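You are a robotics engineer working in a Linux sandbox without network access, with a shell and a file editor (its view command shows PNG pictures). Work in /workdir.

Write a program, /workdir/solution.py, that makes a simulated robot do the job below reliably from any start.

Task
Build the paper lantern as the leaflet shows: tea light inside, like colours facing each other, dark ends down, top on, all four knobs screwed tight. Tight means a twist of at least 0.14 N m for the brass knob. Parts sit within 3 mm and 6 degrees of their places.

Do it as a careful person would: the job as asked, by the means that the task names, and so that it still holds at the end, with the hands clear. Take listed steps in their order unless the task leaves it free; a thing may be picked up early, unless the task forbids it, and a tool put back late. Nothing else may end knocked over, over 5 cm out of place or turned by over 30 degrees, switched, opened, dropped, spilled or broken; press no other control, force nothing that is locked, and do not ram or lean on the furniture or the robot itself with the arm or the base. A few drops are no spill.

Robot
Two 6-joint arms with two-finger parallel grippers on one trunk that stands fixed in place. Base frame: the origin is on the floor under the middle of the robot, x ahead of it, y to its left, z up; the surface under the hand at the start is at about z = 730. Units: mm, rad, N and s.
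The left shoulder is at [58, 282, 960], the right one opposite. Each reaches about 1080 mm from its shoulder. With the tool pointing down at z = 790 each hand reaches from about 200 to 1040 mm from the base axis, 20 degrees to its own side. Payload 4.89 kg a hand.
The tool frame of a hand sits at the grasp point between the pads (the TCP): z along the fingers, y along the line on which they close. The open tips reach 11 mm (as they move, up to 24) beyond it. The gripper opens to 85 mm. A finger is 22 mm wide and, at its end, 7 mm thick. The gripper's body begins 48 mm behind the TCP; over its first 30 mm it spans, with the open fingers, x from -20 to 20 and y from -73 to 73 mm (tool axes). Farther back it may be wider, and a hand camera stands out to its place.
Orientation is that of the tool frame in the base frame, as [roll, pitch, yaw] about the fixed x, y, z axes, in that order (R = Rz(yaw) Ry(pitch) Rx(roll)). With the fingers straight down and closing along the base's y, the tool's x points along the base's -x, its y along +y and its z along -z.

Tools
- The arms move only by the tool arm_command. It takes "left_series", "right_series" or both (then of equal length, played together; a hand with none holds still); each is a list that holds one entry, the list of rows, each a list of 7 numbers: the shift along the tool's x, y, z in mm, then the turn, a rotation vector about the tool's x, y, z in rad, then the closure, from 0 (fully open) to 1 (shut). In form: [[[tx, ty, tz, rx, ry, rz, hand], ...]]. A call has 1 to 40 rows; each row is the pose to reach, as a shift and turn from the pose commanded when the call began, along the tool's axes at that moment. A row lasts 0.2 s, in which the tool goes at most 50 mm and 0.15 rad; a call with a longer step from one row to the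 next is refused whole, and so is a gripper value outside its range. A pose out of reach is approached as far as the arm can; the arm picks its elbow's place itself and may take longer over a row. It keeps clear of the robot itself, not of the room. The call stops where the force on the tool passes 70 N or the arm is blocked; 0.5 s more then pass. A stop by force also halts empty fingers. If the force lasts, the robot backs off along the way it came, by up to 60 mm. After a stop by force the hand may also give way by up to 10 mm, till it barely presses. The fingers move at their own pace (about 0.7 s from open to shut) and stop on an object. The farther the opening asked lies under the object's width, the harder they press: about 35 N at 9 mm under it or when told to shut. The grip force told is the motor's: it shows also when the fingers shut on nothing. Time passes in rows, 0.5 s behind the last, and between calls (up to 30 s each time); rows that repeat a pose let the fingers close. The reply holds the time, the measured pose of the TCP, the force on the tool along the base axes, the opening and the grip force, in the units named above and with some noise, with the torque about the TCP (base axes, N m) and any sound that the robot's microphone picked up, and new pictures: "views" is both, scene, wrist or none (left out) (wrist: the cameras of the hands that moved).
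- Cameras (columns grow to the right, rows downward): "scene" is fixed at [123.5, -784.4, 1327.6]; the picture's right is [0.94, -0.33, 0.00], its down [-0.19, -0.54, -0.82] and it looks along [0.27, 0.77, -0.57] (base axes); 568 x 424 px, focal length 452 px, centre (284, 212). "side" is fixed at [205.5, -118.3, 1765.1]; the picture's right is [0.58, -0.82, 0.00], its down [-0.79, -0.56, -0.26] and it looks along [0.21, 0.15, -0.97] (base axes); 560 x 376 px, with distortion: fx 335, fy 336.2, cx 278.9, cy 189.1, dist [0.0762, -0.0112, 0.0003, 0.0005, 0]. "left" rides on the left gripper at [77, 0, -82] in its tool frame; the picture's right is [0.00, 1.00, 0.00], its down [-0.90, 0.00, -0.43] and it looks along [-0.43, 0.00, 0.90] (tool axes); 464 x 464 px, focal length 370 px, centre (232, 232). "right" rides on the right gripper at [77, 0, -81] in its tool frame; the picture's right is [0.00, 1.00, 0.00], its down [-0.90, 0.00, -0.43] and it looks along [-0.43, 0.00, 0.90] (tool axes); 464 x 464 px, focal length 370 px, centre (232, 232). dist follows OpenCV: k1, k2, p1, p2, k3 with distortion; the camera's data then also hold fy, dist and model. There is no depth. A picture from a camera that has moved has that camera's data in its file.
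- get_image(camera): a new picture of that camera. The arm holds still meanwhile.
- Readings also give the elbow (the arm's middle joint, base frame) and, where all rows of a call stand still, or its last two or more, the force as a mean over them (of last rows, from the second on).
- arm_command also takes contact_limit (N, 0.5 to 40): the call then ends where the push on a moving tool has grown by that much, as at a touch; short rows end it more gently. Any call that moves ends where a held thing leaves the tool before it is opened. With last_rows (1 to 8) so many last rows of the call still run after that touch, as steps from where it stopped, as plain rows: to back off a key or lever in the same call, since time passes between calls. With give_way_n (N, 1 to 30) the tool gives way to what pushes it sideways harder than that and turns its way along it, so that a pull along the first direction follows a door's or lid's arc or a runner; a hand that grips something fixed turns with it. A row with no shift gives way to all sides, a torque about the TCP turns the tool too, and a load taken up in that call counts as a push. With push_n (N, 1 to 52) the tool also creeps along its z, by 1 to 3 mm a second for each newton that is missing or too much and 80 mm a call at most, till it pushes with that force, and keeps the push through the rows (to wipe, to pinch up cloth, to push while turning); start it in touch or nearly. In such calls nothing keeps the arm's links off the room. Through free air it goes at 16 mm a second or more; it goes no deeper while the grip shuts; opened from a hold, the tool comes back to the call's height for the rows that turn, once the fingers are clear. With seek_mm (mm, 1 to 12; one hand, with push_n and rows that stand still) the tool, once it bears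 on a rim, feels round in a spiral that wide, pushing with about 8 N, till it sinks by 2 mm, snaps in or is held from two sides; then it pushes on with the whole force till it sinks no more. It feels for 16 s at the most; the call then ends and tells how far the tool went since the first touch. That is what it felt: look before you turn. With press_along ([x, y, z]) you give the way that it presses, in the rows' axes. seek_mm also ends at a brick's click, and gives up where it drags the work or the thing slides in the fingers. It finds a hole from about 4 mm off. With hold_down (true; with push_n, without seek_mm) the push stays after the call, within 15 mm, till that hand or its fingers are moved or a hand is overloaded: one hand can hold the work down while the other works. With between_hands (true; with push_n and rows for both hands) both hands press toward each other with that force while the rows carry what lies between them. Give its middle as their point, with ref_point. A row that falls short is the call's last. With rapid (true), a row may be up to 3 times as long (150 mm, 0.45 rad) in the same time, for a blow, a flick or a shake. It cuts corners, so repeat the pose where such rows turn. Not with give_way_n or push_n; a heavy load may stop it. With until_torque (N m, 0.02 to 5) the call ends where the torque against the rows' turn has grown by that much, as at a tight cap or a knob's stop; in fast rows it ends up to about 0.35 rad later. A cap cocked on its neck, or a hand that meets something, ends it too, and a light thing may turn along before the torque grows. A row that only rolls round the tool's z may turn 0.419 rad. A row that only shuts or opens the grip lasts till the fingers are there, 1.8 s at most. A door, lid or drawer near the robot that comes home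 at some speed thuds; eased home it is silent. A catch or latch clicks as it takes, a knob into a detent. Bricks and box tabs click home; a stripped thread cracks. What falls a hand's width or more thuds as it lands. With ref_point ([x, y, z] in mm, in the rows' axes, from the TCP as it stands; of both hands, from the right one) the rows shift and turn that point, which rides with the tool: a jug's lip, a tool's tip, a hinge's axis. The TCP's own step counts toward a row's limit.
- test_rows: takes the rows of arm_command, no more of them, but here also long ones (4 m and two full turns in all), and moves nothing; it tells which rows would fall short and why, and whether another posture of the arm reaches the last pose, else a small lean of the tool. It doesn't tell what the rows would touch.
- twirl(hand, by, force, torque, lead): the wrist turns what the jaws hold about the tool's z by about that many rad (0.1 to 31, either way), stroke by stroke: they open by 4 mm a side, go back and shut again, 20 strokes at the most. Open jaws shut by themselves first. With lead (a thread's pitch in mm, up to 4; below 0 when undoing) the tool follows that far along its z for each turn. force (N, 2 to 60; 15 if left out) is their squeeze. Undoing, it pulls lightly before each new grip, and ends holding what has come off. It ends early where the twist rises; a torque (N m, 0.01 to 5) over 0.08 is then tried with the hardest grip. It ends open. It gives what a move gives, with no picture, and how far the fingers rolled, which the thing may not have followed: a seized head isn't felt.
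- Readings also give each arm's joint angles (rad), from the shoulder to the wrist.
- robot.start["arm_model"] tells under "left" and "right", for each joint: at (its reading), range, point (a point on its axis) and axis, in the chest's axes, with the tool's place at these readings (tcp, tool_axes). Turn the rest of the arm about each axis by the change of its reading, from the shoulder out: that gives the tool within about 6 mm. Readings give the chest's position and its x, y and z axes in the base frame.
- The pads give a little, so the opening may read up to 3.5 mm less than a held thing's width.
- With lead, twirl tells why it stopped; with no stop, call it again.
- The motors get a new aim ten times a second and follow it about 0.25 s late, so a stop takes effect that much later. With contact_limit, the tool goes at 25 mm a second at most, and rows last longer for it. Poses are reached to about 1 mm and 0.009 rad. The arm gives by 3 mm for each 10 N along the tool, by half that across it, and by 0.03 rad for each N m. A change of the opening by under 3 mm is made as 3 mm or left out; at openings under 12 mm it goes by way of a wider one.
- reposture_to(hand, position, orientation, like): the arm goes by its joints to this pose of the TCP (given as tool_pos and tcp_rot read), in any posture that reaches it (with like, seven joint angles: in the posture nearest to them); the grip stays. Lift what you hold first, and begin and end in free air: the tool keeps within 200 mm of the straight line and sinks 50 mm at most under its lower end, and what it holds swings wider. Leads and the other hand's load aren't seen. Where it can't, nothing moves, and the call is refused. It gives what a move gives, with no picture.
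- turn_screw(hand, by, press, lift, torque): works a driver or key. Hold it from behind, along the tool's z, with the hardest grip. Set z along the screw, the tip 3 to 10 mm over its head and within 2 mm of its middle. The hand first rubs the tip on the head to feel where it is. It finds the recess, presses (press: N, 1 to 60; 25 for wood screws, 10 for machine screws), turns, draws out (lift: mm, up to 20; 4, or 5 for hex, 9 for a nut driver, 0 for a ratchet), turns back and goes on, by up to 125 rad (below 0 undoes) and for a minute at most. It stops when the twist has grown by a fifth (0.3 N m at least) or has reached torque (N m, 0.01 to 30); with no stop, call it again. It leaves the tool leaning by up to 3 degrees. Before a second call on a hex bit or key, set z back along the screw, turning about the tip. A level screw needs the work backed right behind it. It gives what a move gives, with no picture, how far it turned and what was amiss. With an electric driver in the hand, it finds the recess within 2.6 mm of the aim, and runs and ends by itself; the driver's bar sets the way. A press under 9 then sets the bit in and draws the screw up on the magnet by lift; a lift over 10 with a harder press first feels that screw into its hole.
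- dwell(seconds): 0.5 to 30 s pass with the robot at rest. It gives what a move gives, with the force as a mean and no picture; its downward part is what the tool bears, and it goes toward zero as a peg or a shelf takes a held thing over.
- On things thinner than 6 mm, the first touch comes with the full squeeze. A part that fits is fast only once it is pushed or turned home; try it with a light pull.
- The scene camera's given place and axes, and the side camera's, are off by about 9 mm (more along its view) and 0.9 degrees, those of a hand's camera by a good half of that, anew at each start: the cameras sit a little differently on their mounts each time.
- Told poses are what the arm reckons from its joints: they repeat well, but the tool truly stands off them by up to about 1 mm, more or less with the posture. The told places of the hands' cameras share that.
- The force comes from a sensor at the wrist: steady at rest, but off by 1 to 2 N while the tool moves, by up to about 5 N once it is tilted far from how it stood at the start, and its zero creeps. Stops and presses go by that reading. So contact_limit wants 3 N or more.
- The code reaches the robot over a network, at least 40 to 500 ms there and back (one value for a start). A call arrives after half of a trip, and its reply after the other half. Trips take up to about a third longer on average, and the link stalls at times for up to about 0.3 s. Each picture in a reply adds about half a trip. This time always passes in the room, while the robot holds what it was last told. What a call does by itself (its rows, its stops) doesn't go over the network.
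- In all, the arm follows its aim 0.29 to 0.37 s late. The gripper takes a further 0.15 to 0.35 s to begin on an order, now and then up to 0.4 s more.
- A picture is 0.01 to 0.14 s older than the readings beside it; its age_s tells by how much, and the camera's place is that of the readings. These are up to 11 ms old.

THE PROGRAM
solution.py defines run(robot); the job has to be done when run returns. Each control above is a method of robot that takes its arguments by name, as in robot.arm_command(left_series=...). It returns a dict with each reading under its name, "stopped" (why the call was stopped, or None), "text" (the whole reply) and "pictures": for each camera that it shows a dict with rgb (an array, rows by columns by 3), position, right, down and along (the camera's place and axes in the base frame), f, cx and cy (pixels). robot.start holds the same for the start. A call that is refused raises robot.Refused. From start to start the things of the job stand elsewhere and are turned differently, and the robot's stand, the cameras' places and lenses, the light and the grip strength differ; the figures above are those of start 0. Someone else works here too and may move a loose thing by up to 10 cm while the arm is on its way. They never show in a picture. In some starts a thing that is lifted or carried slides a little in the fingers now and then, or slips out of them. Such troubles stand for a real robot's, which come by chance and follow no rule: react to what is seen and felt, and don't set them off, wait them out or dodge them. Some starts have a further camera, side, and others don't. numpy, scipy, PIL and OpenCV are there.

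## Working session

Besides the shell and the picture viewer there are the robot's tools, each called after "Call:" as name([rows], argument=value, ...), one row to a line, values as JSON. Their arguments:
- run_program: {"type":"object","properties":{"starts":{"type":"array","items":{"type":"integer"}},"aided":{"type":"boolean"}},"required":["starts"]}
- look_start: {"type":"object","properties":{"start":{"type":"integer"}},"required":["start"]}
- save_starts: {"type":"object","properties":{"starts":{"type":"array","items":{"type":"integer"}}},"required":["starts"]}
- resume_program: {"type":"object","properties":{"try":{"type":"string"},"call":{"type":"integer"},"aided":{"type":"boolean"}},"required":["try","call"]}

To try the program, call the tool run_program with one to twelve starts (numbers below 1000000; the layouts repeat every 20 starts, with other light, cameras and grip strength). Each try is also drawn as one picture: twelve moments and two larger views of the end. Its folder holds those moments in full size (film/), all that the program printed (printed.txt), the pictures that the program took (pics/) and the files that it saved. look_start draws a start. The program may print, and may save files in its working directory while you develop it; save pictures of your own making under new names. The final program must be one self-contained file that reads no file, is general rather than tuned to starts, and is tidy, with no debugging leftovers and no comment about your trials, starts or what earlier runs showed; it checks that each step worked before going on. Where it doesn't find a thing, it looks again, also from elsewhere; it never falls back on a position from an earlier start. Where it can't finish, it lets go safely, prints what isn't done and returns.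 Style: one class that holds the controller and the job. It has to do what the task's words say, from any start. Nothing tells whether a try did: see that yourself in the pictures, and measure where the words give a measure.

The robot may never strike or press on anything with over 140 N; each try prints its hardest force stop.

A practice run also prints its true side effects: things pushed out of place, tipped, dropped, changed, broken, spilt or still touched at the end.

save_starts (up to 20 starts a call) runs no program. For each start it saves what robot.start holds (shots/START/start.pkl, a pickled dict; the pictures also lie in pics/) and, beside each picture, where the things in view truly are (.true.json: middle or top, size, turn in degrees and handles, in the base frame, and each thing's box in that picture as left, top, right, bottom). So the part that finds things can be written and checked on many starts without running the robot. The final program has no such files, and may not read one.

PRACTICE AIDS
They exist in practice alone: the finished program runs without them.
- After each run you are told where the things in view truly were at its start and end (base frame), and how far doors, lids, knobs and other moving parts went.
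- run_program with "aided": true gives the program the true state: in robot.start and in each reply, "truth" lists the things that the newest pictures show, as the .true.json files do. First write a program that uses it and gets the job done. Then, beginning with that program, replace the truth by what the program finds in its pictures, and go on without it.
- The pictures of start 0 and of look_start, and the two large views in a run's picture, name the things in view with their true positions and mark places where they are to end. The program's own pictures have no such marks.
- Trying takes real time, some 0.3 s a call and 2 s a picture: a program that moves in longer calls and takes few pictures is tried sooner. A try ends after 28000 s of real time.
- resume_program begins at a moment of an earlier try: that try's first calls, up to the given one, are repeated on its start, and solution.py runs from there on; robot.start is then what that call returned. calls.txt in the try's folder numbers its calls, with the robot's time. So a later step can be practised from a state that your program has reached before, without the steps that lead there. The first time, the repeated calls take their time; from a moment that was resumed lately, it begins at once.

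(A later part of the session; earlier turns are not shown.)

```bash
cd /workdir && sed -n 1,420p src/h_ctl.py
```

```text
# -------------------------------------------------------------------------------------- the job

class Trouble(Exception):
    """Something didn't work out; it may be tried again."""


class OutOfReach(Trouble):
    """This hand can't do it; the other one may."""


class LanternBuilder:
    """The controller of both arms, and the job. One hand works at a time; the other one is parked."""

    PARKED = {"left": hand_down(480, 450, 1080), "right": hand_down(480, -450, 1080)}
    OUTLOOKS = [(x, y) for x in (420, 620) for y in (0, -220, 220, -420, 420)]
    HOVER = 45.0
    SLIDE = 22.0
    TRIES = 10
    TIGHT = 0.2

    def __init__(self, robot):
        self.robot = robot
        self.reply = robot.start
        self.arms = {hand: Record(hand=hand, aim=self.tool(hand), closure=0.0, table=TABLE_HEIGHT,
                                  mount=inverse(self.tool(hand)) @ camera_pose(robot.start["pictures"][hand]))
                     for hand in HANDS}
        self.arm = self.arms["right"]
        self.held = None
        self.lost = None
        self.lantern = upright(500, 0, TABLE_HEIGHT)
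        self.built = [(BASE, shift())]
        self.things = []
        self.slot_colours = {}
        self.front, self.back = 0.0, np.inf
        self.wall_uses = Counter()

    # ---------------------------------------------------------------------------------- moving

    def tool(self, hand=None):
        hand = hand or self.arm.hand
        frame = shift(*self.reply[hand + "_tool_pos"])
        frame[:3, :3] = Rotation.from_euler("xyz", self.reply[hand + "_tcp_rot"]).as_matrix()
        return frame

    def opening(self):
        return self.reply[self.arm.hand + "_grip_width"]

    def series(self, frames):
        changes = [inverse(self.arm.aim) @ frame for frame in frames]
        rows = [[*map(float, change[:3, 3]), *map(float, turn_of(change)), self.arm.closure] for change in changes]
        return {self.arm.hand + "_series": [rows]}

    def drive(self, *goals, step=45.0, rest=0, **options):
        """Moves the tool in straight lines through the goals. Tells whether it got to the last one."""
        frames = []
        for start, goal in zip([self.arm.aim, *goals], goals):
            change = inverse(start) @ goal
            count = int(np.ceil(max(length(change[:3, 3]) / step, length(turn_of(change)) / 0.14, 1)))
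            frames += [start @ pose(change[:3, 3] * share, turn_of(change) * share)
                       for share in np.arange(1, count + 1) / count]
        frames += frames[-1:] * rest
        for first in range(0, len(frames), 40):
            chunk = frames[first:first + 40]
            self.reply = self.robot.arm_command(**self.series(chunk), **options)
            stopped = self.reply["stopped"] or ""
            arrived = not stopped and "out of reach" not in self.reply["text"]
            # The commanded pose isn't told; in free air the measured one scatters around it.
            share = 1.0 if not arrived else 0.0 if options else 0.25
            miss = inverse(chunk[-1]) @ self.tool()
            self.arm.aim = chunk[-1] @ pose(share * miss[:3, 3], share * turn_of(miss))
            if self.held and ("left the tool" in stopped or self.opening() < self.held.part.width / 2):
                raise Trouble(f"the {self.let_go().name} slipped out of the fingers")
            if not arrived:
                return False
        return True

    def feel(self, goal, limit, step=1.0):
        """Moves gently and stops at a touch. Tells whether the way was free."""
        return self.drive(goal, step=step, contact_limit=limit)

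    def grip(self, opening):
        self.arm.closure = float(np.clip(1 - opening / FULL_OPENING, 0, 1))
        self.drive(self.arm.aim, rest=2)

    def let_go(self):
        """Notes that the held part has left the hand, and where. Gives the part."""
        part, self.lost, self.held = self.held.part, self.tool() @ self.held.frame, None
        return part

    def load(self, tool):
        return solids_of(self.held.part, tool @ self.held.frame) if self.held else []

    def scenery(self, but=None):
        """The solids of the lantern and of the loose things."""
        things = [thing for thing in self.things if thing is not but]
        return [*self.lantern_solids(), *(solid for thing in things for solid in solids_of(thing.part, thing.frame))]

    def lantern_solids(self, frame=None):
        return solids_of(assembly(self.built), self.lantern if frame is None else frame)

    def crossing_height(self, start, goal):
        """The TCP height at which the hand and its load get across between two poses, however they turn."""
        hand = np.vstack([skin([(tool, hand_blocks(self.opening())), *self.load(tool)], 60) - tool[:3, 3]
                          for tool in (start, goal)])
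        points = np.vstack([skin(self.scenery(), 30), (*start[:2, 3], self.arm.table + HANDLE_HEIGHT)])
        way, offsets = (goal - start)[:2, 3], points[:, :2] - start[:2, 3]
        away = length(offsets - np.outer(np.clip(offsets @ way / (way @ way + 1e-6), 0, 1), way))
        below = away[:, None] < length(hand[:, :2]) + 30
        return np.max(points[:, 2:] - hand[:, 2], where=below, initial=0) + self.SLIDE

    def route(self, goal):
        """Up, across and down."""
        start = self.arm.aim
        height = max(self.crossing_height(start, goal), start[2, 3], goal[2, 3])
        up, over = at_height(start, height), at_height(goal, height)
        return [up, halfway(up, over), over, goal]

    def can_reach(self, goal, *onward):
        return "every row is in reach" in self.robot.test_rows(**self.series([*self.route(goal), *onward]))["text"]

    def travel(self, goal):
        if not self.drive(*self.route(goal), rest=2):
            raise Trouble("the arm was stopped on its way")

    def park(self):
        self.travel(self.PARKED[self.arm.hand])

    def use(self, hand):
        if hand != self.arm.hand:
            self.park()
            self.arm = self.arms[hand]
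            self.lantern = at_height(self.lantern, self.arm.table)

    # ---------------------------------------------------------------------------------- seeing

    def shoot(self):
        picture = self.robot.get_image(camera=self.arm.hand)["pictures"][self.arm.hand]
        return make_shot(picture, self.tool(), self.opening(), self.arm.mount)

    def look(self, target, height, yaw=0.0, lean=CAMERA_LEAN):
        """A picture of target with the camera this high over the table, and with the lean nearest to
        the given one that the arm reaches."""
        for change in (0, -0.2, 0.2, -0.45, 0.4, -0.7):
            distance = (self.arm.table + height - target[2]) / np.cos(lean + change - CAMERA_LEAN)
            tool = viewpoint(target, distance, yaw, lean + change)
            if self.can_reach(tool):
                self.travel(tool)
                return self.shoot()
        raise OutOfReach("the camera doesn't reach the place")

    def look_around(self, target, distance, count, but=None):
        """Pictures of target from sides as different as there is room for, from about this far."""
        self.arm.closure = 0.0
        points, screens = self.obstacles(target), self.scenery(but)
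        options = []
        for more in (1, 1.3, 1.7, 2.2):
            for lean in (0, 0.45, -0.3, 0.8):
                for yaw in np.arange(-3, 4) * 0.7:
                    tool = viewpoint(target, distance * more, yaw, lean)
                    eye = apply(tool, CAMERA_PLACE)
                    cost = more + 0.4 * abs(lean) + 0.03 * abs(yaw) + 2 * hidden(eye, target[None], screens)[0]
                    options.append(Record(tool=tool, way=unit(eye - target), cost=cost))
        shots, ways = [], []
        while options and len(shots) < count:
            option = min(options, key=lambda o: o.cost - 1.5 * min([0.7, *(length(o.way - way) for way in ways)]))
            options.remove(option)
            if clearance(option.tool, FULL_OPENING, points) > 12 and self.can_reach(option.tool):
                self.travel(option.tool)
                shots.append(self.shoot())
                ways.append(option.way)
        if len(shots) < 2:
            raise OutOfReach("the camera doesn't reach the place")
        return shots

    def outlooks(self, near):
        """Places all over this hand's part of the table, beginning with near."""
        places = sorted(self.OUTLOOKS, key=lambda place: length(np.subtract(place, near[:2])))
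        return [np.array((x, y, self.arm.table)) for x, y in [near[:2], *places] if y * self.own_side() > -250]

    def survey(self, near):
        """Pictures of the table from high up."""
        if not self.held:
            self.arm.closure = 0.0
        for place in self.outlooks(near):
            with suppress(Trouble):
                yield self.look(place, 465)

    def own_side(self):
        return 1 if self.arm.hand == "left" else -1

    def beside_lantern(self):
        return self.lantern[:3, 3] + (0, 225 * self.own_side(), 0)

    def scan(self, shot, part, z, **options):
        """The fits of a level part anywhere in a picture, the best first."""
        middle = on_plane(shot, shot.centre, z)
        return find(shot, part, z, middle, 0.65 * length(middle - shot.camera[:3, 3]), **options)

    def calibrate(self):
        """Finds the base, and from several views of it the camera's true mount and the table's height."""
        for shot in self.survey(self.lantern[:3, 3]):
            rough = find_base(shot, on_plane(shot, shot.centre, TABLE_HEIGHT), 280)
            if rough is not None:
                break
        else:
            raise Trouble("the base wasn't found")
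        self.lantern, shots, frames = at_height(rough, TABLE_HEIGHT), [], []
        for yaw, lean, y, height in ((0, CAMERA_LEAN, 0, 340), (1.5, 0, 0, 312), (0, 0, 70, 312),
                                     (0, -0.3, 0, 275), (0, 0, -70, 312), (-1.5, 0, 0, 312)):
            shots.append(self.look(self.lantern[:3, 3] + (0, y, 50), height, yaw, lean))
            frames.append(find_base(shots[-1], rough[:3, 3], 35, yaw_of(rough), 0.08))
            if frames[-1] is None:
                raise Trouble("the base was lost from view")
        mount_fix, base, supports = solve_mount(shots, frames)
        if min(supports) < 0.65:
            raise Trouble("the views of the base disagree")
        self.arm.mount, self.arm.table, self.lantern = self.arm.mount @ mount_fix, base[2, 3], base

    def sight_lantern(self, shot):
        """Refines the lantern's pose. Tells whether it is about where it was."""
        screens = self.load(shot.tool)
        whole = fit([shot], assembly(self.built), self.lantern, [3, 3, 0, 0, 0, 0.03], 8, screens)
        if whole.support < 0.5:
            return False
        screens += self.lantern_solids(whole.frame)[1:]
        self.lantern = fit([shot], BASE, whole.frame, [0.5, 0.5, 0, 0, 0, 0.006], 2.5, screens).frame
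        return True

    def find_lantern(self):
        for shot in self.survey(self.lantern[:3, 3]):
            fits = self.scan(shot, assembly(self.built), self.arm.table, yaw=yaw_of(self.lantern),
                             screens=self.load(shot.tool))
            if fits and fits[0].support > 0.55:
                self.lantern = upright(*fits[0].frame[:2, 3], self.arm.table, yaw_of(fits[0].frame))
                return
        raise Trouble("the lantern wasn't found")

    def spot_rack(self, shot):
        """The rack's pose if the picture shows it."""
        before = self.known(RACK)
        fits = self.scan(shot, FULL_RACK, self.arm.table, yaw=yaw_of(before[0].frame) if before else -np.pi / 2)
        if not fits or fits[0].support < (0.35 if before else 0.6):
            return None
        self.things = [thing for thing in self.things if thing.part is not RACK] + [loose(RACK, fits[0].frame)]
        return fits[0].frame

    def read_rack(self):
        """Finds the rack and tells its panels' colours apart, in a view that shows their like faces."""
        rack = next((rack for rack in map(self.spot_rack, self.survey(self.beside_lantern())) if rack is not None), None)
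        if rack is None:
            raise Trouble("the panel rack wasn't found")
        shot = self.look(rack[:3, 3] + (0, 0, 80), 340, wrap(yaw_of(rack) + np.pi / 2, np.pi), -0.05)
        rack = self.spot_rack(shot)
        if rack is None:
            raise Trouble("the panel rack was lost from view")
        tints = np.array([panel_tint(shot, rack @ slot, solids_of(FULL_RACK, rack)) for slot in RACK_SLOTS])
        if not np.diff(np.sort(tints))[1] > 0.03 or np.isnan(tints).any():
            raise Trouble("the panels' colours aren't clear")
        self.slot_colours = dict(enumerate(np.where(tints > np.median(tints), "orange", "pink")))
        self.note(shot, PANEL)

    def spot(self, shot, part):
        """The loose parts of one kind that a picture shows standing, or any knobs."""
        table = self.arm.table
        if part is KNOB:
            frames = [shift(*middle) @ shift(z=-KNOB.waist) for middle in brass_spots(shot, table + KNOB.waist)]
        elif part is PANEL:
            rack = self.spot_rack(shot)
            panels = [] if rack is None else [loose(PANEL, rack @ RACK_SLOTS[slot], colour)
                                              for slot, colour in self.slot_colours.items()]
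            return [panel for panel in panels if settle([shot], head_of(PANEL), panel.frame).support > 0.6]
        else:
            fits = self.scan(shot, part, table + BOARD_HEIGHT * (part in (LIGHT, POST)), count=4 + 12 * (part is POST))
            frames = [result.frame for result in fits if result.support > 0.6 and result.count > 0.4 * len(part.marks)]
        things = []
        for frame in frames:
            if part is not HOLDER:
                frame = along_ray(shot, part, frame, self.ground(frame[:3, 3]) - frame[2, 3])
            if self.in_view(shot, part, frame) and all(length((frame - t.frame)[:3, 3]) > 15 for t in things):
                things.append(loose(part, frame))
        return things

    def ground(self, point):
        """The height of the table at a point, or of the holder's board."""
        on_board = any(gap(thing.frame, HOLDER.solids[0][1], [(*point[:2], self.arm.table)]) < 2
                       for thing in self.known(HOLDER))
        return self.arm.table + BOARD_HEIGHT * on_board

    def in_view(self, shot, part, frame):
        """Whether a place is in the picture, beside the lantern and not hidden by it."""
        tall = BASE_HEIGHT if len(self.built) < 3 else WALL_HEIGHT + 30
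        return visible(shot, middle_of(part, frame)[None], [(self.lantern, np.array([block(68, 68, -5, tall)]))], 15)[0]

    def note(self, shot, part):
        """Brings the list of loose things up to date for one kind of part; gives those that were seen."""
        seen = self.spot(shot, part)
        self.things = seen + [thing for thing in self.things if thing.part is not part or not (
            self.in_view(shot, part, thing.frame) or any(length((thing.frame - s.frame)[:3, 3]) < 15 for s in seen))]
        return seen

    def note_bounds(self):
        """Notes the top, which is the farthest part, and the table's front edge."""
        if not any(self.note(shot, TOP) for shot in self.survey(self.lantern[:3, 3] + (170, 0, 0))):
            raise Trouble("the top wasn't found")
        self.back = max(self.known(TOP)[0].frame[0, 3], self.lantern[0, 3]) + 90
        self.front = table_front(self.look(self.lantern[:3, 3] - (150, 0, 0), 400, 0, 0.1), self.lantern)

    def take_stock(self):
        """Notes the holder and what stands on it and around it."""
        for shot in self.survey(self.beside_lantern()):
            for part in (HOLDER, LIGHT, POST, KNOB):
                self.note(shot, part)
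            holders, posts = self.known(HOLDER), self.known(POST)
            if holders and posts:
                if apply(inverse(holders[0].frame), posts[0].frame[:3, 3])[1] < 0:
                    holders[0].frame = holders[0].frame @ spin(z=np.pi)
                return
        raise Trouble("the holder with the posts wasn't found")

    def known(self, part, colour=None):
        things = [thing for thing in self.things if thing.part is part and thing.colour == colour]
        return sorted(things, key=lambda thing: length((thing.frame - self.lantern)[:2, 3]))

    def refresh(self, shots):
        """Follows the large things, with what stands on them, to where the pictures show them."""
        self.lantern = find_again(shots, assembly(self.built), self.lantern, ())
        for thing in [thing for thing in self.things if thing.part in (RACK, HOLDER, TOP)]:
            frame = thing.frame
            change = find_again(shots, thing.part, frame, self.scenery(thing)) @ inverse(frame)
            for other in self.things:
                if other is thing or gap(frame, thing.part.solids[0][1], [other.frame[:3, 3]]) < 3:
                    other.frame = change @ other.frame

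    def hunt(self, step, before, distance):
        """Seeks a step's part around its pose before, however it lies. Gives it with the pictures, or None."""
        part, table = step.part, self.arm.table
        self.things = [thing for thing in self.things if not thing.fallen]
        shots = self.look_around(np.append(middle_of(part, before)[:2], table + 20), distance, 4)
        self.refresh(shots)
        room = [block(500, 900, 0, 400, (self.back + 500, 0)), block(500, 900, -5, 1, (self.front - 500, 0))]
        seen = find_fallen(shots, part, table, before, [*self.scenery(), (shift(z=table), np.array(room))])
        if seen.support < 0.63:
            return None
        self.things.append(loose(part, seen.frame, step.colour, fallen=True))
        self.lost = seen.frame
        return self.things[-1], shots

    def look_up(self, step):
        """Seeks a step's part where one was noted, and then all over. Gives it with a picture, or None."""
        survey = self.survey(self.arm.aim[:3, 3])
        for _ in range(20):
            things = self.known(step.part, step.colour)
            if not things:
                shot = next(survey, None)
                if shot is None:
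                    break
                self.note(shot, step.part)
                continue
            head = apply(things[0].frame, (0, 0, step.part.height))
            self.things.remove(things[0])
            with suppress(OutOfReach):
                shot = self.look(head, max(head[2] - self.arm.table + 255, 325))
                for thing in self.note(shot, step.part):
                    if thing.colour == step.colour and length(thing.frame[:2, 3] - head[:2]) < 25:
                        return thing, [shot]
        return None

    def locate(self, step):
        found = self.lost is not None and (self.hunt(step, self.lost, 380) or self.hunt(step, self.lost, 290))
        if not found:
            self.lost = None
            found = self.look_up(step)
        for place in self.outlooks(self.lantern[:3, 3]):
            with suppress(OutOfReach):
                found = found or self.hunt(step, shift(*place), 380)
        if not found:
            raise OutOfReach(f"no {step.part.name} was found")
        return found

    def sight_load(self, shot):
        """Measures how the part sits in the fingers, and how far it has slid down in them."""
        part, frame = self.held.part, shot.tool @ self.held.frame
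        if part is PANEL:
            frame = fit([shot], part, frame, [0, 0.3, 0, 0.002, 0, 0.002], 2.5, pivot=part.waist).frame
            slide = panel_offsets(shot, frame)[1]
            frame = frame @ shift(z=-slide * (slide > 2))
        else:
            spread = [0.7, 0.4, 2, 0.005, 0.01 * (part is not LIGHT), 0.005 * (part.period > 0)]
            fits = [fit([shot], part, shift(z=-slide) @ frame, spread, 5.5, pivot=part.waist)
                    for slide in np.arange(0, part.height / 4 + 10, 2.5)]
            frame = max(fits, key=lambda result: result.support + 0.05 * (result is fits[0])).frame
        self.held.frame = inverse(shot.tool) @ frame

    # --------------------------------------------------------------------------------- picking

    def obstacles(self, place, but=None):
        """Points on all that the hand has to keep clear of near a place. The room beyond the parts isn't known."""
        far = max(self.back - 75, place[0] + 45)
        beyond = [(far + 0.35 * z, y, self.arm.table + z) for y in range(-600, 601, 20) for z in range(0, 280, 20)]
        points = np.vstack([skin([*self.scenery(but), (shift(), STAND)], 6), beyond])
        return points[(points[:, 2] > self.ground(place) + 3) & (length(points[:, :2] - place[:2]) < 350)]

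    def plan_grasp(self, thing):
        """The best way to take a part for which the hand has room and reach; None if there is none."""
        part, middle = thing.part, middle_of(thing.part, thing.frame)
        points, ground = self.obstacles(middle, thing), self.ground(middle)
        ways = pinches(thing.frame, ground) if part is PANEL and thing.fallen else grasps(part, thing.frame, ground)

        def roomy():
            for grasp in sorted(ways, key=lambda grasp: grasp.cost):
                grasp.room = min(clearance(grasp.tool @ shift(z=-z), part.width + spare, points)
                                 for z, spare in ((0, SPARE), (0, 0), (self.HOVER, SPARE)))
                if grasp.room > 0.5:
                    yield grasp

        best = sorted(islice(roomy(), 30), key=lambda grasp: grasp.cost - grasp.room / 12)
        return next((grasp for grasp in best if self.can_reach(grasp.tool @ shift(z=-self.HOVER), grasp.tool)), None)
```

```bash
cd /workdir && sed -n 420,820p src/h_ctl.py
```

```text
    def close_in(self, thing, shots):
        """Measures a part, hovers over it and measures it again. Gives the way to take it, if there is one."""
        part, screens = thing.part, self.scenery(thing)
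        if part is KNOB:
            shots = self.look_around(middle_of(part, thing.frame), 150, 3, thing)
            thing.frame = knob_pose(shots, middle_of(part, thing.frame), screens)
        grasp = self.plan_grasp(thing)
        if grasp:
            self.arm.closure = 1 - (part.width + SPARE) / FULL_OPENING
            self.travel(grasp.tool @ shift(z=-self.HOVER))
            shot = self.shoot()
            seen = examine([*shots, shot], part, thing.frame, screens)
            if seen.support < 0.4 or support(shot, part, seen.frame, screens) < 0.3:
                self.things.remove(thing)
                raise Trouble(f"the {part.name} is no longer where it was")
            change, thing.frame = seen.frame @ inverse(thing.frame), seen.frame
            grasp.tool, grasp.frame = change @ grasp.tool, change @ grasp.frame
        return grasp

    def close_on(self, part, frame, direct):
        """Closes the fingers on a part, which they centre and square up. Direct: it can be mounted as it is held."""
        self.grip(0)
        if not -min(3.5, part.width / 2) < self.opening() - part.width < 3.5:
            raise Trouble(f"the fingers didn't close on the {part.name}")
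        frame = inverse(self.tool()) @ frame
        x, _, z = apply(frame, (0, 0, part.waist))
        slant = np.arctan2(frame[0, 2], frame[2, 2])
        self.held = Record(part=part, frame=shift(x, 0, z) @ spin(y=slant) @ shift(z=-part.waist), direct=direct)

    def take_hold(self, part, grasp):
        """Comes in along the fingers and closes them."""
        self.drive(grasp.tool @ shift(z=-self.HOVER + 5), step=15)
        self.feel(grasp.tool @ shift(z=2), 5, step=4)
        if length((self.tool() - grasp.tool)[:3, 3]) > 5:
            raise Trouble(f"the fingers met something on the way to the {part.name}")
        self.drive(self.arm.aim @ shift(z=-2))
        self.close_on(part, grasp.frame, grasp.direct)

    def draw_out(self):
        goal = self.arm.aim @ shift(z=-36)
        if not any(self.feel(goal, limit, step=5) for limit in (8, 15)):
            self.release()
            raise Trouble("the part is stuck")

    def release(self):
        """Opens the fingers and withdraws them."""
        if self.held:
            self.let_go()
        self.grip(self.opening() + 12)
        self.drive(self.arm.aim @ shift(z=-self.HOVER), step=10, rest=2)

    def free_places(self):
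        """Places on the table, the best first: with room around them, and near the hand."""
        grid = level_grid(self.lantern[:3, 3], 330, 30, self.arm.table).reshape(-1, 3)
        taken = length(grid[:, None, :2] - skin(self.scenery(), 12)[:, :2]).min(axis=1)
        room = np.min([taken, grid[:, 0] - self.front, self.back - grid[:, 0]], axis=0)
        return grid[np.argsort(0.1 * length(grid - self.arm.aim[:3, 3]) - np.minimum(room, 90))]

    def set_down(self, *later):
        """Lowers the held part onto a free place, where the hand also has room for later poses. Gives the place."""
        part, rest = self.held.part, rest_pose(self.held.part, self.held.frame)
        for spot in self.free_places()[:20]:
            points = self.obstacles(spot)
            places = [upright(*spot, yaw) for yaw in np.arange(12) * np.pi / 6]
            for place in sorted(places, key=lambda place: strain(place @ rest)):
                tools = [place @ tool for tool in (shift(z=self.SLIDE) @ rest, rest, *later)]
                if (gap(tools[1] @ self.held.frame, part.solids[0][1], points) > 10
                        and all(within_wrist(tool) and clearance(tool, part.width + SPARE, points) > 10 for tool in tools)
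                        and self.can_reach(*tools)):
                    self.travel(tools[0])
                    self.feel(shift(z=-12) @ tools[1], 3)
                    return place
        raise Trouble(f"there is no room to put the {part.name} down")

    def shift_grip(self):
        """Stands the held panel on an edge and moves the parted fingers along it, toward the middle of its head."""
        rest = rest_pose(PANEL, self.held.frame)
        panel, grip = rest @ self.held.frame, next_grip(rest, self.held.frame)
        place = self.set_down(grip)
        self.let_go()
        self.grip(13)
        self.drive(place @ grip, step=4, rest=2)
        self.close_on(PANEL, place @ panel, stands(panel))
        if self.held.direct:
            shot = self.shoot()
            self.held.frame = self.held.frame @ shift(panel_offsets(shot, shot.tool @ self.held.frame)[0])
        self.draw_out()

    def slide(self, thing, moves):
        """Presses the finger tips on a part and drags it by these moves, as far as the hand has room. On other
        things it presses lightly, so as not to take them along. Tells whether it could."""
        points = self.obstacles(middle_of(thing.part, thing.frame), thing) - (0, 0, 3)
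        ways = presses(thing.part, thing.frame, max(abs(yaw_of(move)) for move in moves))[:300]
        for way in ways:
            way.path = list(takewhile(lambda tool: within_wrist(tool) and clearance(tool, way.opening, points) > 2,
                                      moves @ way.tool))
        ways = [way for way in ways if len(way.path) >= min(len(moves), 4)]
        for way in sorted(ways, key=lambda way: way.cost - 4 * len(way.path) / len(moves))[:10]:
            if self.can_reach(shift(z=self.SLIDE) @ way.tool, *way.path):
                self.arm.closure = 1 - way.opening / FULL_OPENING
                self.travel(shift(z=self.SLIDE) @ way.tool)
                push = self.reply[self.arm.hand + "_contact_force"][2] + (10 if self.on_table(thing) else 3.5)
                self.feel(shift(z=-10) @ way.tool, 3, step=1.5)
                self.lost, start = moves[len(way.path) - 1] @ thing.frame, self.arm.aim
                self.drive(start, start, start, *moves[:len(way.path)] @ start, step=8, rest=1,
                           push_n=max(push, 1), press_along=list(-start[2, :3]))
                self.arm.aim = self.tool()
                self.drive(shift(z=self.SLIDE) @ self.arm.aim, step=6)
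                return True
        return False

    def on_table(self, thing):
        return middle_of(thing.part, thing.frame)[2] < self.arm.table + thing.part.width / 2 + 2.5

    def plan_tipping(self, site, run_up, points):
        """The tool poses that tip up a panel at a site and the panel's move, if the hand has room and reach."""
        for side, turn in product((-1, 1), (0, np.pi)):
            tools, move = tipping(site.span, side)
            tools = site.foot @ np.array([shift(run_up) @ tools[0], *tools]) @ spin(z=turn)
            if (all(map(within_wrist, tools)) and all(clearance(t, TIPPING_OPENING, points) > 4 for t in tools[::2])
                    and self.can_reach(shift(z=12) @ tools[0], *tools[::2])):
                return tools, site.foot @ move @ shift(-WALL_GAP) @ inverse(site.foot) @ site.moves[-1]
        return None

    def raise_panel(self, thing):
        """Tips up a flat panel against a wall and takes it, or slides it toward one. Tells whether it could."""
        walls = [*self.known(RACK), *self.known(HOLDER), loose(BASE, self.lantern)]
        way_to = slide_ways(thing.frame, self.scenery(thing), self.front, self.back)
        sites = [site for site in wall_sites(thing.frame, walls, way_to) if self.wall_uses[site.wall] < 3]
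        for site in sorted(sites, key=lambda site: site.cost + 100 * self.wall_uses[site.wall])[:30]:
            corners = apply(inverse(site.foot), skin(solids_of(PANEL, thing.frame), 200))
            run_up, askew = corners[:, 0].max() - site.span + 12, abs(yaw_of(site.moves[-1]))
            there = self.on_table(thing) and 5 < run_up < 55 and abs(corners[:, 1].mean()) < 10 and askew < 0.4
            plan = self.plan_tipping(site, run_up if there else 20, self.obstacles(site.foot[:3, 3], thing))
            if plan and there:
                self.wall_uses[site.wall] += 1 if askew < 0.15 else 0.4
                self.tip_up(thing, *plan, askew < 0.15)
                return True
            if plan and self.slide(thing, site.moves[:28 if self.on_table(thing) else 14]):
                return True
        return False

    def tip_up(self, thing, tools, move, square):
        """Feels the table behind a flat panel and pushes it to the wall. If it lay square to that, the hand
        goes on through the poses and takes the raised edge."""
        self.arm.closure = 1 - TIPPING_OPENING / FULL_OPENING
        self.travel(shift(z=12) @ tools[0])
        self.feel(shift(z=-4) @ tools[0], 3)
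        rise = shift(z=self.tool()[2, 3] - tools[0][2, 3])
        self.drive(rise @ tools[1], step=3, rest=1)
        if square:
            self.things.remove(thing)
            self.drive(*rise @ tools[2:], step=7, rest=2)
            self.close_on(PANEL, move @ thing.frame, False)
            self.draw_out()
        else:
            self.drive(shift(z=3) @ tools[0], step=6)

    def take(self, step):
        """Takes a step's part in any way, or slides it to where it can be taken."""
        thing, shots = self.locate(step)
        grasp, middle = self.close_in(thing, shots), middle_of(thing.part, thing.frame)
        self.lost, thing.fallen = thing.frame, True
        if grasp:
            self.things.remove(thing)
            self.take_hold(thing.part, grasp)
            self.draw_out()
            return
        if thing.part is PANEL:
            moved = not stands(thing.frame) and self.raise_panel(thing)
        else:
            ways = ways_out(thing.part, thing.frame, self.obstacles(middle, thing))
            moved = any(self.slide(thing, moves) for moves in ways[:5] if apply(moves[-1], middle)[0] > self.front + 30)
        if not moved:
            raise OutOfReach(f"there is no way to take the {thing.part.name}")

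    def fetch(self, step):
        """Gets a step's part into the hand along its axis, by way of the table where need be."""
        for _ in range(14):
            if not self.held:
                self.take(step)
            elif self.held.direct:
                return
            elif step.part is PANEL:
                self.shift_grip()
            else:
                self.set_down()
                self.release()
        raise Trouble(f"the {step.part.name} couldn't be stood up")

    # --------------------------------------------------------------------------------- mounting

    def tool_for(self, frame):
        return frame @ inverse(self.held.frame)

    def height_over(self, seat):
        return (self.tool() @ self.held.frame)[2, 3] - seat[2, 3]

    def seat_of(self, step):
        """A step's seat, turned among its like turns so that the camera is near the robot's side."""
        seat = self.lantern @ step.seat
        return seat @ spin(z=wrap(yaw_of(seat) + 0.3, step.part.period or np.pi / 2) - 0.3 - yaw_of(seat))

    def line_up(self, step):
        """Brings the part over its seat and measures both. Gives the picture."""
        for _ in range(3):
            seat = self.seat_of(step)
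            outward = -np.sign(apply(inverse(seat), self.lantern[:3, 3])[1])
            self.travel(self.tool_for(seat @ shift(*np.multiply(step.part.peek, (1, outward, 1)))))
            shot = self.shoot()
            self.sight_load(shot)
            if self.sight_lantern(shot):
                return shot
            self.find_lantern()
        raise Trouble("the seat isn't in view")

    def lower(self, frame, depth, limit):
        """Lowers the part to depth below a pose or to a touch, which comes early if it has slid in the
        fingers. Gives its height over the pose."""
        above = self.tool_for(shift(z=self.SLIDE) @ frame)
        self.drive(above, step=15, rest=1)
        error = above @ inverse(self.tool())
        if length((apply(error, frame[:3, 3]) - frame[:3, 3])[:2]) > 0.7:
            self.drive(shift(z=3) @ error @ self.arm.aim, error @ self.arm.aim, step=1.5, rest=1, contact_limit=3)
        self.feel(shift(z=-self.SLIDE - depth) @ self.arm.aim, limit)
        return self.height_over(frame)

    def enter_rods(self, step, radius):
        """Lowers a part onto the tips of its rods, feeling around within radius. Gives the seat if it went on."""
        for x, y in [(0, 0), *circle(radius, 0, count=6)[:6 * (radius > 0), :2]]:
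            seat = self.seat_of(step) @ shift(x, y)
            if self.lower(at_height(seat, self.arm.table + ROD_HEIGHT), 8, 5) < -3:
                return seat
            self.drive(shift(z=8) @ self.arm.aim, step=3)
        return None

    def groove_mouth(self, step, shot):
        """The middle between the heads of the two grooves that take a panel, each post as it really stands."""
        seat, grooves = self.seat_of(step), []
        for x in (50, -50):
            post = seat @ shift(x, 0, SOCKET_FLOOR - BASE_HEIGHT)
            screens = [solid for solid in self.lantern_solids() if length((solid[0] - post)[:3, 3]) > 5]
            post = fit([shot], POST, post, [0.7, 0.7, 0.5, 0.003, 0.003, 0.05], 3.5, screens + self.load(shot.tool)).frame
            grooves.append(apply(post, (-np.sign(x) * 7.4, 0, POST_HEIGHT)))
        across = grooves[0] - grooves[1]
        return upright(*np.mean(grooves, axis=0)[:2], self.arm.table + WALL_HEIGHT, np.arctan2(across[1], across[0]))

    def enter_grooves(self, step, shot):
        """Lowers a panel into its grooves, one corner first, so that each corner can be felt in by itself."""
        mouth, best, lowest = self.groove_mouth(step, shot), np.zeros(2), np.inf

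        def panel(offsets, z):
            return mouth @ upright(0, offsets.mean(), z, (offsets[0] - offsets[1]) / 88)

        for nudge in [np.zeros(2), *(size * corner for size in (0.6, -0.6, 1.2, -1.2) for corner in np.eye(2))]:
            height = self.lower(panel(best + nudge, 0) @ spin(y=0.045), 6, 3)
            if height < -4.5:
                offsets = apply(inverse(mouth) @ self.tool() @ self.held.frame, [(44, 0, 0), (-44, 0, 0)])[:, 1]
                self.feel(self.tool_for(panel(offsets, -10)), 5)
                return panel(offsets, BASE_HEIGHT - WALL_HEIGHT)
            if height < lowest - 2:
                best, lowest = best + nudge, height
            self.drive(shift(z=11) @ self.arm.aim, step=3)
        return None

    def slide_home(self, seat):
        """Slides the held part down until it bears on something, and lets go."""
        for limit in (5, 7):
            if self.height_over(seat) > self.SLIDE + 2:
                self.feel(self.tool_for(shift(z=self.SLIDE) @ seat), limit, step=4)
        for limit in (4, 7):
            if self.height_over(seat) > 2.5:
                self.feel(at_height(self.arm.aim, self.tool_for(seat)[2, 3] - 5), limit)
        self.release()

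    def screw_tight(self):
        """Turns a knob until the twist rises, and once more to see that it stays. If it has slid in the
        fingers, they take it deeper after the first turn."""
        slid = self.held.frame[2, 3] - KNOB.grip
        self.let_go()
        for turn in (6.5, *[31] * 8):
            self.reply = self.robot.twirl(hand=self.arm.hand, by=turn, lead=THREAD_PITCH, torque=self.TIGHT)
            self.arm.aim = self.tool()
            if "rose to the torque" in (self.reply["stopped"] or "") and abs(self.reply["fingers rolled"]) < 1:
                return self.release()
            if slid > 1.5:
                self.feel(self.arm.aim @ shift(z=slid), 4)
                slid = 0
        raise Trouble("the knob doesn't come tight")

    def enter(self, step):
        """Brings the held part to where it only has to go straight down. Gives its seat."""
        for radius in (0, 1.2, 2.2):
            shot = self.line_up(step)
            if step.part is LIGHT:
                seat = self.seat_of(step)
                self.lower(seat, -8, 4)
            else:
                seat = self.enter_grooves(step, shot) if step.part is PANEL else self.enter_rods(step, radius)
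            if seat is not None:
                return seat
        self.held.direct = False
        raise Trouble(f"the {step.part.name} doesn't go in")

    def sight_seat(self, step):
        """How high the step's part stands over its seat; None if it isn't there."""
        part, seat = step.part, self.seat_of(step)
        head, yaw = apply(seat, (0, 0, part.height)), yaw_of(seat)
        self.arm.closure = 0.0
        height = max(head[2] - self.arm.table, ROD_HEIGHT) + 140
        shots = [self.look(head, height, turn, 0) for turn in (yaw, yaw - np.sign(yaw) * 1.3)]
        self.sight_lantern(shots[0])
        spread, best = [0.6, 0.6, 2, 0, 0, 0.1 * (part.period > 0)], None
        for rise in np.arange(0, min(part.height, 60), 4):
            result = fit(shots, head_of(part), shift(z=rise) @ self.seat_of(step), spread, 3.5, self.lantern_solids())
            if not best or result.support > best.support + 0.05:
                best = result
            if best.support > 0.75:
                break
        return best.frame[2, 3] - seat[2, 3] if best.support > 0.62 else None

    def resume(self, step, height):
        """Takes hold of a part that stands high over its seat."""
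        frame = shift(z=height) @ self.seat_of(step)
        tool = frame @ shift(z=step.part.grip) @ spin(y=np.pi)
        self.arm.closure = 1 - (step.part.width + SPARE) / FULL_OPENING
        self.travel(tool @ shift(z=-self.HOVER))
        self.take_hold(step.part, Record(frame=frame, tool=tool, direct=True))

    # ---------------------------------------------------------------------------------- the job

    def back_off(self):
        """Lifts the hand straight out of the work; an empty hand opens first."""
        height = self.crossing_height(self.arm.aim, self.arm.aim)
        if self.arm.aim[2, 3] < height:
            if not self.held:
                self.grip(min(self.opening() + 12, FULL_OPENING))
            self.drive(at_height(self.arm.aim, height), step=6)

    def persist(self, action, *arguments):
        for remaining in reversed(range(self.TRIES)):
            try:
                return action(*arguments)
            except Trouble as trouble:
                print(f"{trouble}; {'trying again' if remaining else 'giving up'}")
                with suppress(Trouble):
                    self.back_off()
                if not remaining:
                    raise

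    def carry_out(self, step):
        """One try at a step. A part that an earlier try left over its seat is taken up there."""
        self.use(step.hand)
        height = self.sight_seat(step) if step.begun and not self.held else None
        if height is None:
            try:
                self.fetch(step)
            except OutOfReach:
                step.hand = HANDS[1 - HANDS.index(step.hand)]
                raise
            step.begun = True
            seat = self.enter(step)
        elif height > 2.5 or step.part is KNOB:
            self.resume(step, height)
            seat = self.seat_of(step)
        if self.held:
            self.screw_tight() if step.part is KNOB else self.slide_home(seat)
            height = self.sight_seat(step)
        if height is None or height > 2.5:
            raise Trouble(f"the {step.part.name} isn't down on its seat")
        self.lost = None
        self.built.append((step.part, step.seat))

    def build(self):
        steps = leaflet()
        try:
            self.use("left")
            for action in (self.calibrate, self.read_rack, self.note_bounds):
                self.persist(action)
            self.use("right")
            for action in (self.calibrate, self.take_stock):
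                self.persist(action)
            while steps:
                self.persist(self.carry_out, steps[0])
                steps.pop(0)
            print("The lantern is built.")
        except Trouble:
            print("Not done:", ", ".join(step.part.name for step in steps))
            if self.held:
                with suppress(Trouble):
                    self.set_down()
                    self.release()
        with suppress(Trouble):
            self.park()


def run(robot):
    LanternBuilder(robot).build()
```

```bash
cd /workdir && cat devtail.py sm.sh lg.sh ed.py x0.py
```

```text
import pickle as _pk, traceback as _tb, time as _time, zlib as _zl
np.set_printoptions(precision=2, suppress=True, linewidth=200)
_log = open('log.txt', 'w')
def L(*a):
    print(*a, file=_log); _log.flush()
#CONFIG
class Proxy:
    """forces drops at a chosen path length of a carry (practice only)"""
    def __init__(self, robot): self.r=robot; self.left=None; self.rng=np.random.default_rng(_zl.crc32(np.asarray(robot.start['pictures']['left']['rgb']).tobytes())+SEED)
    def __getattr__(self, n): return getattr(self.r, n)
    def arm_command(self, **k):
        key=[x for x in k if x.endswith('_series')][0]; rows=k[key][0]
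        if self.left is not None and self.dev.held and self.dev.held.part in self.parts:
            p=np.vstack([np.zeros(3),np.array(rows)[:,:3]]); d=np.cumsum(length(np.diff(p,axis=0)))
            if d[-1]>self.left and self.dev.height_ok():
                i=int(np.searchsorted(d,self.left)); self.left=None; op=1-(self.dev.held.part.width+14)/85
                rows=[list(r) for r in rows[:i+2]]
                for r in rows[max(i-2,0):]: r[6]=op
                k[key]=[rows]; self.r.arm_command(**k)
                self.r.arm_command(**{key:[[[0,0,0,0,0,0,op]]*2]})
                r=dict(self.r.arm_command(**{key:[[[0,0,0,0,0,0,1]]*3]})); r['stopped']='forced: left the tool'; return r
            self.left-=d[-1]
        return self.r.arm_command(**k)
class Dev(LanternBuilder):
    n_shot = 0; drops={}; truth=None
    def __init__(self, robot):
        p=Proxy(robot); p.dev=self; super().__init__(p)
    def height_ok(self): return 'slide_home' not in self.where()
    def where(self):
        n=[f.name for f in _tb.extract_stack()[:-2] if f.name in vars(LanternBuilder) and f.name not in ('build','persist','carry_out','drive','feel','fetch','enter','take','locate')]
        return '/'.join(dict.fromkeys(n))
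    def shoot(self):
        hand=self.arm.hand
        r = self.robot.get_image(camera=hand); picture = r["pictures"][hand]
        self.truth = r.get('truth')
        _pk.dump(dict(pic=picture, tool=self.tool(), opening=self.opening(), mount=self.arm.mount, hand=hand, tag=self.where(), truth=self.truth, lost=self.lost,
                      bounds=(self.front,self.back), slots=self.slot_colours, things=[(t.part.name,t.frame,t.colour) for t in self.things], built=[(p.name,f) for p,f in self.built], step=getattr(self,'step_name',None),
                      lantern=self.lantern, nbuilt=len(self.built), table=self.arm.table, held=self.held and (self.held.part.name, self.held.frame)), open(f's{self.n_shot:03d}.pkl','wb'))
        if 'look_around' not in self.where(): L(f'  shot {self.n_shot} {self.where()} t={self.reply["t"]}', self.tool()[:3,3].round(), f'{hand_yaw(self.tool()):.2f}')
        self.n_shot += 1
        return make_shot(picture, self.tool(), self.opening(), self.arm.mount)
    def drive(self, *g, **k):
        try: return super().drive(*g, **k)
        finally:
            r=self.reply; h=self.arm.hand
            if r['stopped'] or r.get('heard') or 'out of reach' in r['text']:
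                L(f'    stop {self.where()} t={r["t"]}', self.tool()[:3,3], 'goal', g[-1][:3,3].round(1), 'F', r[h+'_contact_force'], 'w', self.opening(), 'touch' if 'changed by' in (r['stopped'] or '') else (r['stopped'] or 'REACH?')[:90], r.get('heard') or '')
    def all_truth(self):
        tr={}
        for cam in ('scene','side',self.arm.hand):
            try:
                for x in self.robot.get_image(camera=cam).get('truth') or []: tr[(x['name'],tuple(x['centre']))]=x
            except Exception as e: pass
        return list(tr.values())
    def true_of(self, name, at):
        c=[x for x in self.all_truth() if name in x['name'] and 'holder' not in x['name']]
        if not c: return ''
        x=min(c,key=lambda x:length(np.array(x['centre'])-at)); return f"TRUE {x['centre']} t{x['tilt']} y{x['yaw']}"
    def carry_out(self, step):
        L('STEP', step.part.name, step.colour, step.hand, 't', self.reply['t'], 'cpu', round(_time.process_time())); self.step_name=(step.part.name,step.colour)
        p=self.robot; p.left=None; name=step.part.name
        first=not getattr(step,'tried',False); step.tried=True
        if (first or AGAIN) and p.rng.random()<DROP.get(name,0)*(1 if first else AGAIN) and self.drops.get(name,0)<MAXDROP:
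            p.parts=[step.part]; p.left=p.rng.uniform(*{'tea light':(40,480),'post':(50,400),'panel':(60,430),'top':(40,380),'knob':(40,600)}[name]); L('  force drop at',round(p.left))
        try: return super().carry_out(step)
        except Trouble as t:
            ph='/'.join(dict.fromkeys(f.name for f in _tb.extract_tb(t.__traceback__) if f.name not in ('carry_out','drive','feel')))
            L('TROUBLE', t, ph, '(forced)' if 'forced' in (self.reply['stopped'] or '') else '')
            if 'slipped' in str(t):
                self.drops[name]=self.drops.get(name,0)+1
                L('DROP', name, 'at', self.lost[:3,3].round(), 'base', self.lantern[:2,3].round())
            raise
    def hunt(self, step, *place):
        global find_fallen
        _f=find_fallen; out=[]
        def f(*a): out.append(_f(*a)); return out[-1]
        find_fallen=f
        try: r=super().hunt(step,*place)
        finally: find_fallen=_f
        s=out[0]; m=middle_of(step.part,s.frame)
        L(f'  HUNT s{self.n_shot-1} sup {s.support:.2f} n {s.count:.0f} m {s.merit:.1f}', m.round(), 'axis', s.frame[:3,2], f'ny {abs(s.frame[2,1]):.2f}', self.true_of(step.part.name,m) if self.truth else ''); return r
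    def refresh(self, shots):
        a=[(t,t.frame) for t in self.things if t.part in (RACK,HOLDER,TOP)]; l=self.lantern; super().refresh(shots)
        mv=[(n,(g-f)[:2,3].round(1),round(float(np.degrees(wrap(yaw_of(g)-yaw_of(f)))),1)) for n,f,g in [('lantern',l,self.lantern)]+[(t.part.name,f,t.frame) for t,f in a] if length((g-f)[:2,3])>2]
        if mv: L('    moved',*mv)
    def slide(self, thing, moves):
        m=middle_of(thing.part,thing.frame); r=super().slide(thing,moves); L('  SLIDE',r,len(moves),m.round(),'->',middle_of(thing.part,self.lost).round(),f'w {self.opening():.0f}','of',apply(moves[-1],m).round(),f'turn {yaw_of(moves[-1]):.2f}', 'cpu', round(_time.process_time())); return r
    def tip_up(self, thing, tools, move, sq):
        L('  TIP', dict(self.wall_uses), tools[1][:3,3].round(), f'yaw {hand_yaw(tools[1]):.2f}..{hand_yaw(tools[-1]):.2f}'); super().tip_up(thing,tools,move,sq); L('  TIPPED' if sq else '  PUSHED')
    def shift_grip(self):
        super().shift_grip(); f=self.tool()@self.held.frame; L('  SHIFTED', self.held.direct, self.held.frame[:3,3].round(1), middle_of(PANEL,f).round(1), self.true_of('panel',middle_of(PANEL,f)) if self.truth else '')
    def set_down(self, *later):
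        p=super().set_down(*later); L('  SETDOWN', p[:3,3].round(), f'yaw {hand_yaw(self.tool()):.2f} foot {skin(self.load(self.tool()),200)[:,2].min()-self.arm.table:.1f}'); return p
    def sight_load(self, shot):
        before=self.held.frame
        super().sight_load(shot); d=inverse(before)@self.held.frame
        tr=''
        if self.truth:
            P=self.held.part; hh={'tea light':18,'top':23}.get(P.name,P.height/2); c=apply(shot.tool@before,(0,0,hh))
            t=min(self.truth,key=lambda t:length(np.array(t['centre'])-c))
            tr=('TRUE', ((shot.tool@before)[:3,:3].T@(np.array(t['centre'])-c-(0,0,730-self.arm.table))).round(1), 'tilt', t['tilt'])
        L('    load', self.held.part.name[-5:], d[:3,3].round(1), (1000*turn_of(d)).round(), *tr)
    def sight_lantern(self, shot):
        before=self.lantern; r = super().sight_lantern(shot); d=inverse(before)@self.lantern
        L('    lantern', r, d[:2,3], round(1000*yaw_of(d),1), f'sup {support(shot, assembly(self.built), self.lantern, self.load(shot.tool)):.2f}'); return r
    def take_hold(self, part, g):
        L('    pick', g.frame[:3,3].round(1), 'tool', g.tool[:3,3].round(1), g.tool[:3,2], f'yaw {hand_yaw(g.tool):.2f} room {getattr(g,"room",0):.1f} cost {getattr(g,"cost",0):.1f}', g.direct); super().take_hold(part, g)
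    def release(self):
        if self.held and 'slide_home' in self.where(): L(f'    home foot {(self.tool()@self.held.frame)[2,3]-self.arm.table:.1f}')
        super().release()
    def screw_tight(self):
        z=self.tool()[2,3]; super().screw_tight(); L(f'    screwed from {z:.1f} to {self.tool()[2,3]-45:.1f}', 't', self.reply['t'])
    def sight_seat(self, step):
        global fit
        _fit=fit; out=[]
        def f(*a, **k):
            r=_fit(*a,**k)
            if getattr(a[1],'name','')==step.part.name: out.append(f'{r.frame[2,3]-self.seat_of(step)[2,3]:.1f}:{r.support:.2f}')
            return r
        fit=f
        try: h=super().sight_seat(step); L('    seat', h if h is None else round(h,1), *out[:6]); return h
        finally: fit=_fit
_examine=examine
def examine(shots, part, frame, screens=()):
    r=_examine(shots, part, frame, screens); L('    examine', (r.frame[:3,3]-frame[:3,3]).round(1), f'sup {r.support:.2f}', [round(float(support(s,part,r.frame,screens)),2) for s in shots]); return r
_leaflet=leaflet
def leaflet(): return [s for s in _leaflet() if s.part.name not in SKIP]
def run(robot):
    Dev(robot).build()
#!/bin/bash
# usage: sm.sh runprefix : one-line digest of recoveries
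for d in runs/$1_*; do echo "== $d $(tail -1 $d/printed.txt | cut -c1-70)"; python3 - $d <<'P'
import sys,re
out=[]
for l in open(sys.argv[1]+'/log.txt'):
    w=l.split()
    if not w: continue
    if w[0]=='DROP': out.append('\n DROP '+w[1])
    elif w[0]=='HUNT':
        m=re.search(r't(\d+) y',l); out.append(f"H{w[3]}"+(f"t{m.group(1)}" if m else ''))
    elif w[0]=='SLIDE': out.append('S' if w[1]=='True' else 's')
    elif w[0] in('TIPPED','PUSHED'): out.append(w[0])
    elif w[0]=='TIP': out.append('TIP')
    elif w[0]=='SHIFTED': out.append('G')
    elif w[0]=='SETDOWN': pass
    elif w[0]=='pick': out.append('p' if w[-1]=='True' else 'P')
    elif w[0]=='moved': out.append('['+' '.join(re.sub(r"[^\w .-]|array",'',' '.join(w[1:])).split())+']')
    elif w[0]=='TROUBLE' and 'forced' not in l: out.append('!'+' '.join(w[2:6])+'!')
    elif w[0]=='seat' and w[1]!='None' and float(w[1])<=2.5: out.append('ok')
print(re.sub(r'(s )+','s ',re.sub(r'(p ok )+','p ok ',' '.join(out)+' '))[:1500])
P
done
#!/bin/bash
# usage: lg.sh run from_pattern n [width] ; env G = grep filter
sed 's/  */ /g; s/\[ /[/g; s/\. *\]/]/g; s/\. / /g; s/\.0\([],]\)/\1/g; s/array//g' runs/$1/log.txt | grep -v calibrate | awk -v pat="$2" '$0~pat{p=1} p' | grep -E "${G:-.}" | head -${3:-40} | cut -c1-${4:-190}
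class Ed:
    def __init__(s,p): s.p='/workdir/'+p; s.t=open(s.p).read()
    def rep(s,a,b,n=1):
        assert s.t.count(a)==n,(a,s.t.count(a)); s.t=s.t.replace(a,b); return s
    def between(s,a,b,new):
        i=s.t.index(a); j=s.t.index(b,i); s.t=s.t[:i]+new+s.t[j:]; return s
    def save(s): open(s.p,'w').write(s.t)
def flat_truth(b, near):
    t=[x for x in b.all_truth() if 'paper panel' in x['name']]
    return min(t,key=lambda x:length(np.array(x['centre'])-near))
def restored(robot, pkl):
    k=_pk.load(open(pkl,'rb')); b=Dev.__new__(Dev); p=Proxy.__new__(Proxy); p.r=robot; p.left=None; p.dev=b; p.rng=np.random.default_rng(SEED); b.robot=p
    b.reply=robot.dwell(seconds=0.5)
    P={p.name:p for p in (BASE,LIGHT,POST,PANEL,TOP,KNOB,HOLDER,RACK)}
    b.arm=Record(hand=k['hand'],closure=1-b.reply[k['hand']+'_grip_width']/85.2,table=k['table'],mount=k['mount']); b.arm.closure=max(b.arm.closure,0); b.arm.aim=b.tool(); b.arms={k['hand']:b.arm}
    b.lantern=k['lantern']; b.built=[(P[n],f) for n,f in k['built']]
    b.things=[loose(P[n],f,c) for n,f,c in k['things']]; b.held=None; b.lost=k.get('lost')
    b.front,b.back=k['bounds']; b.wall_uses=Counter(); b.slot_colours=k.get('slots',{}); b.truth=[1]
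    return b
```

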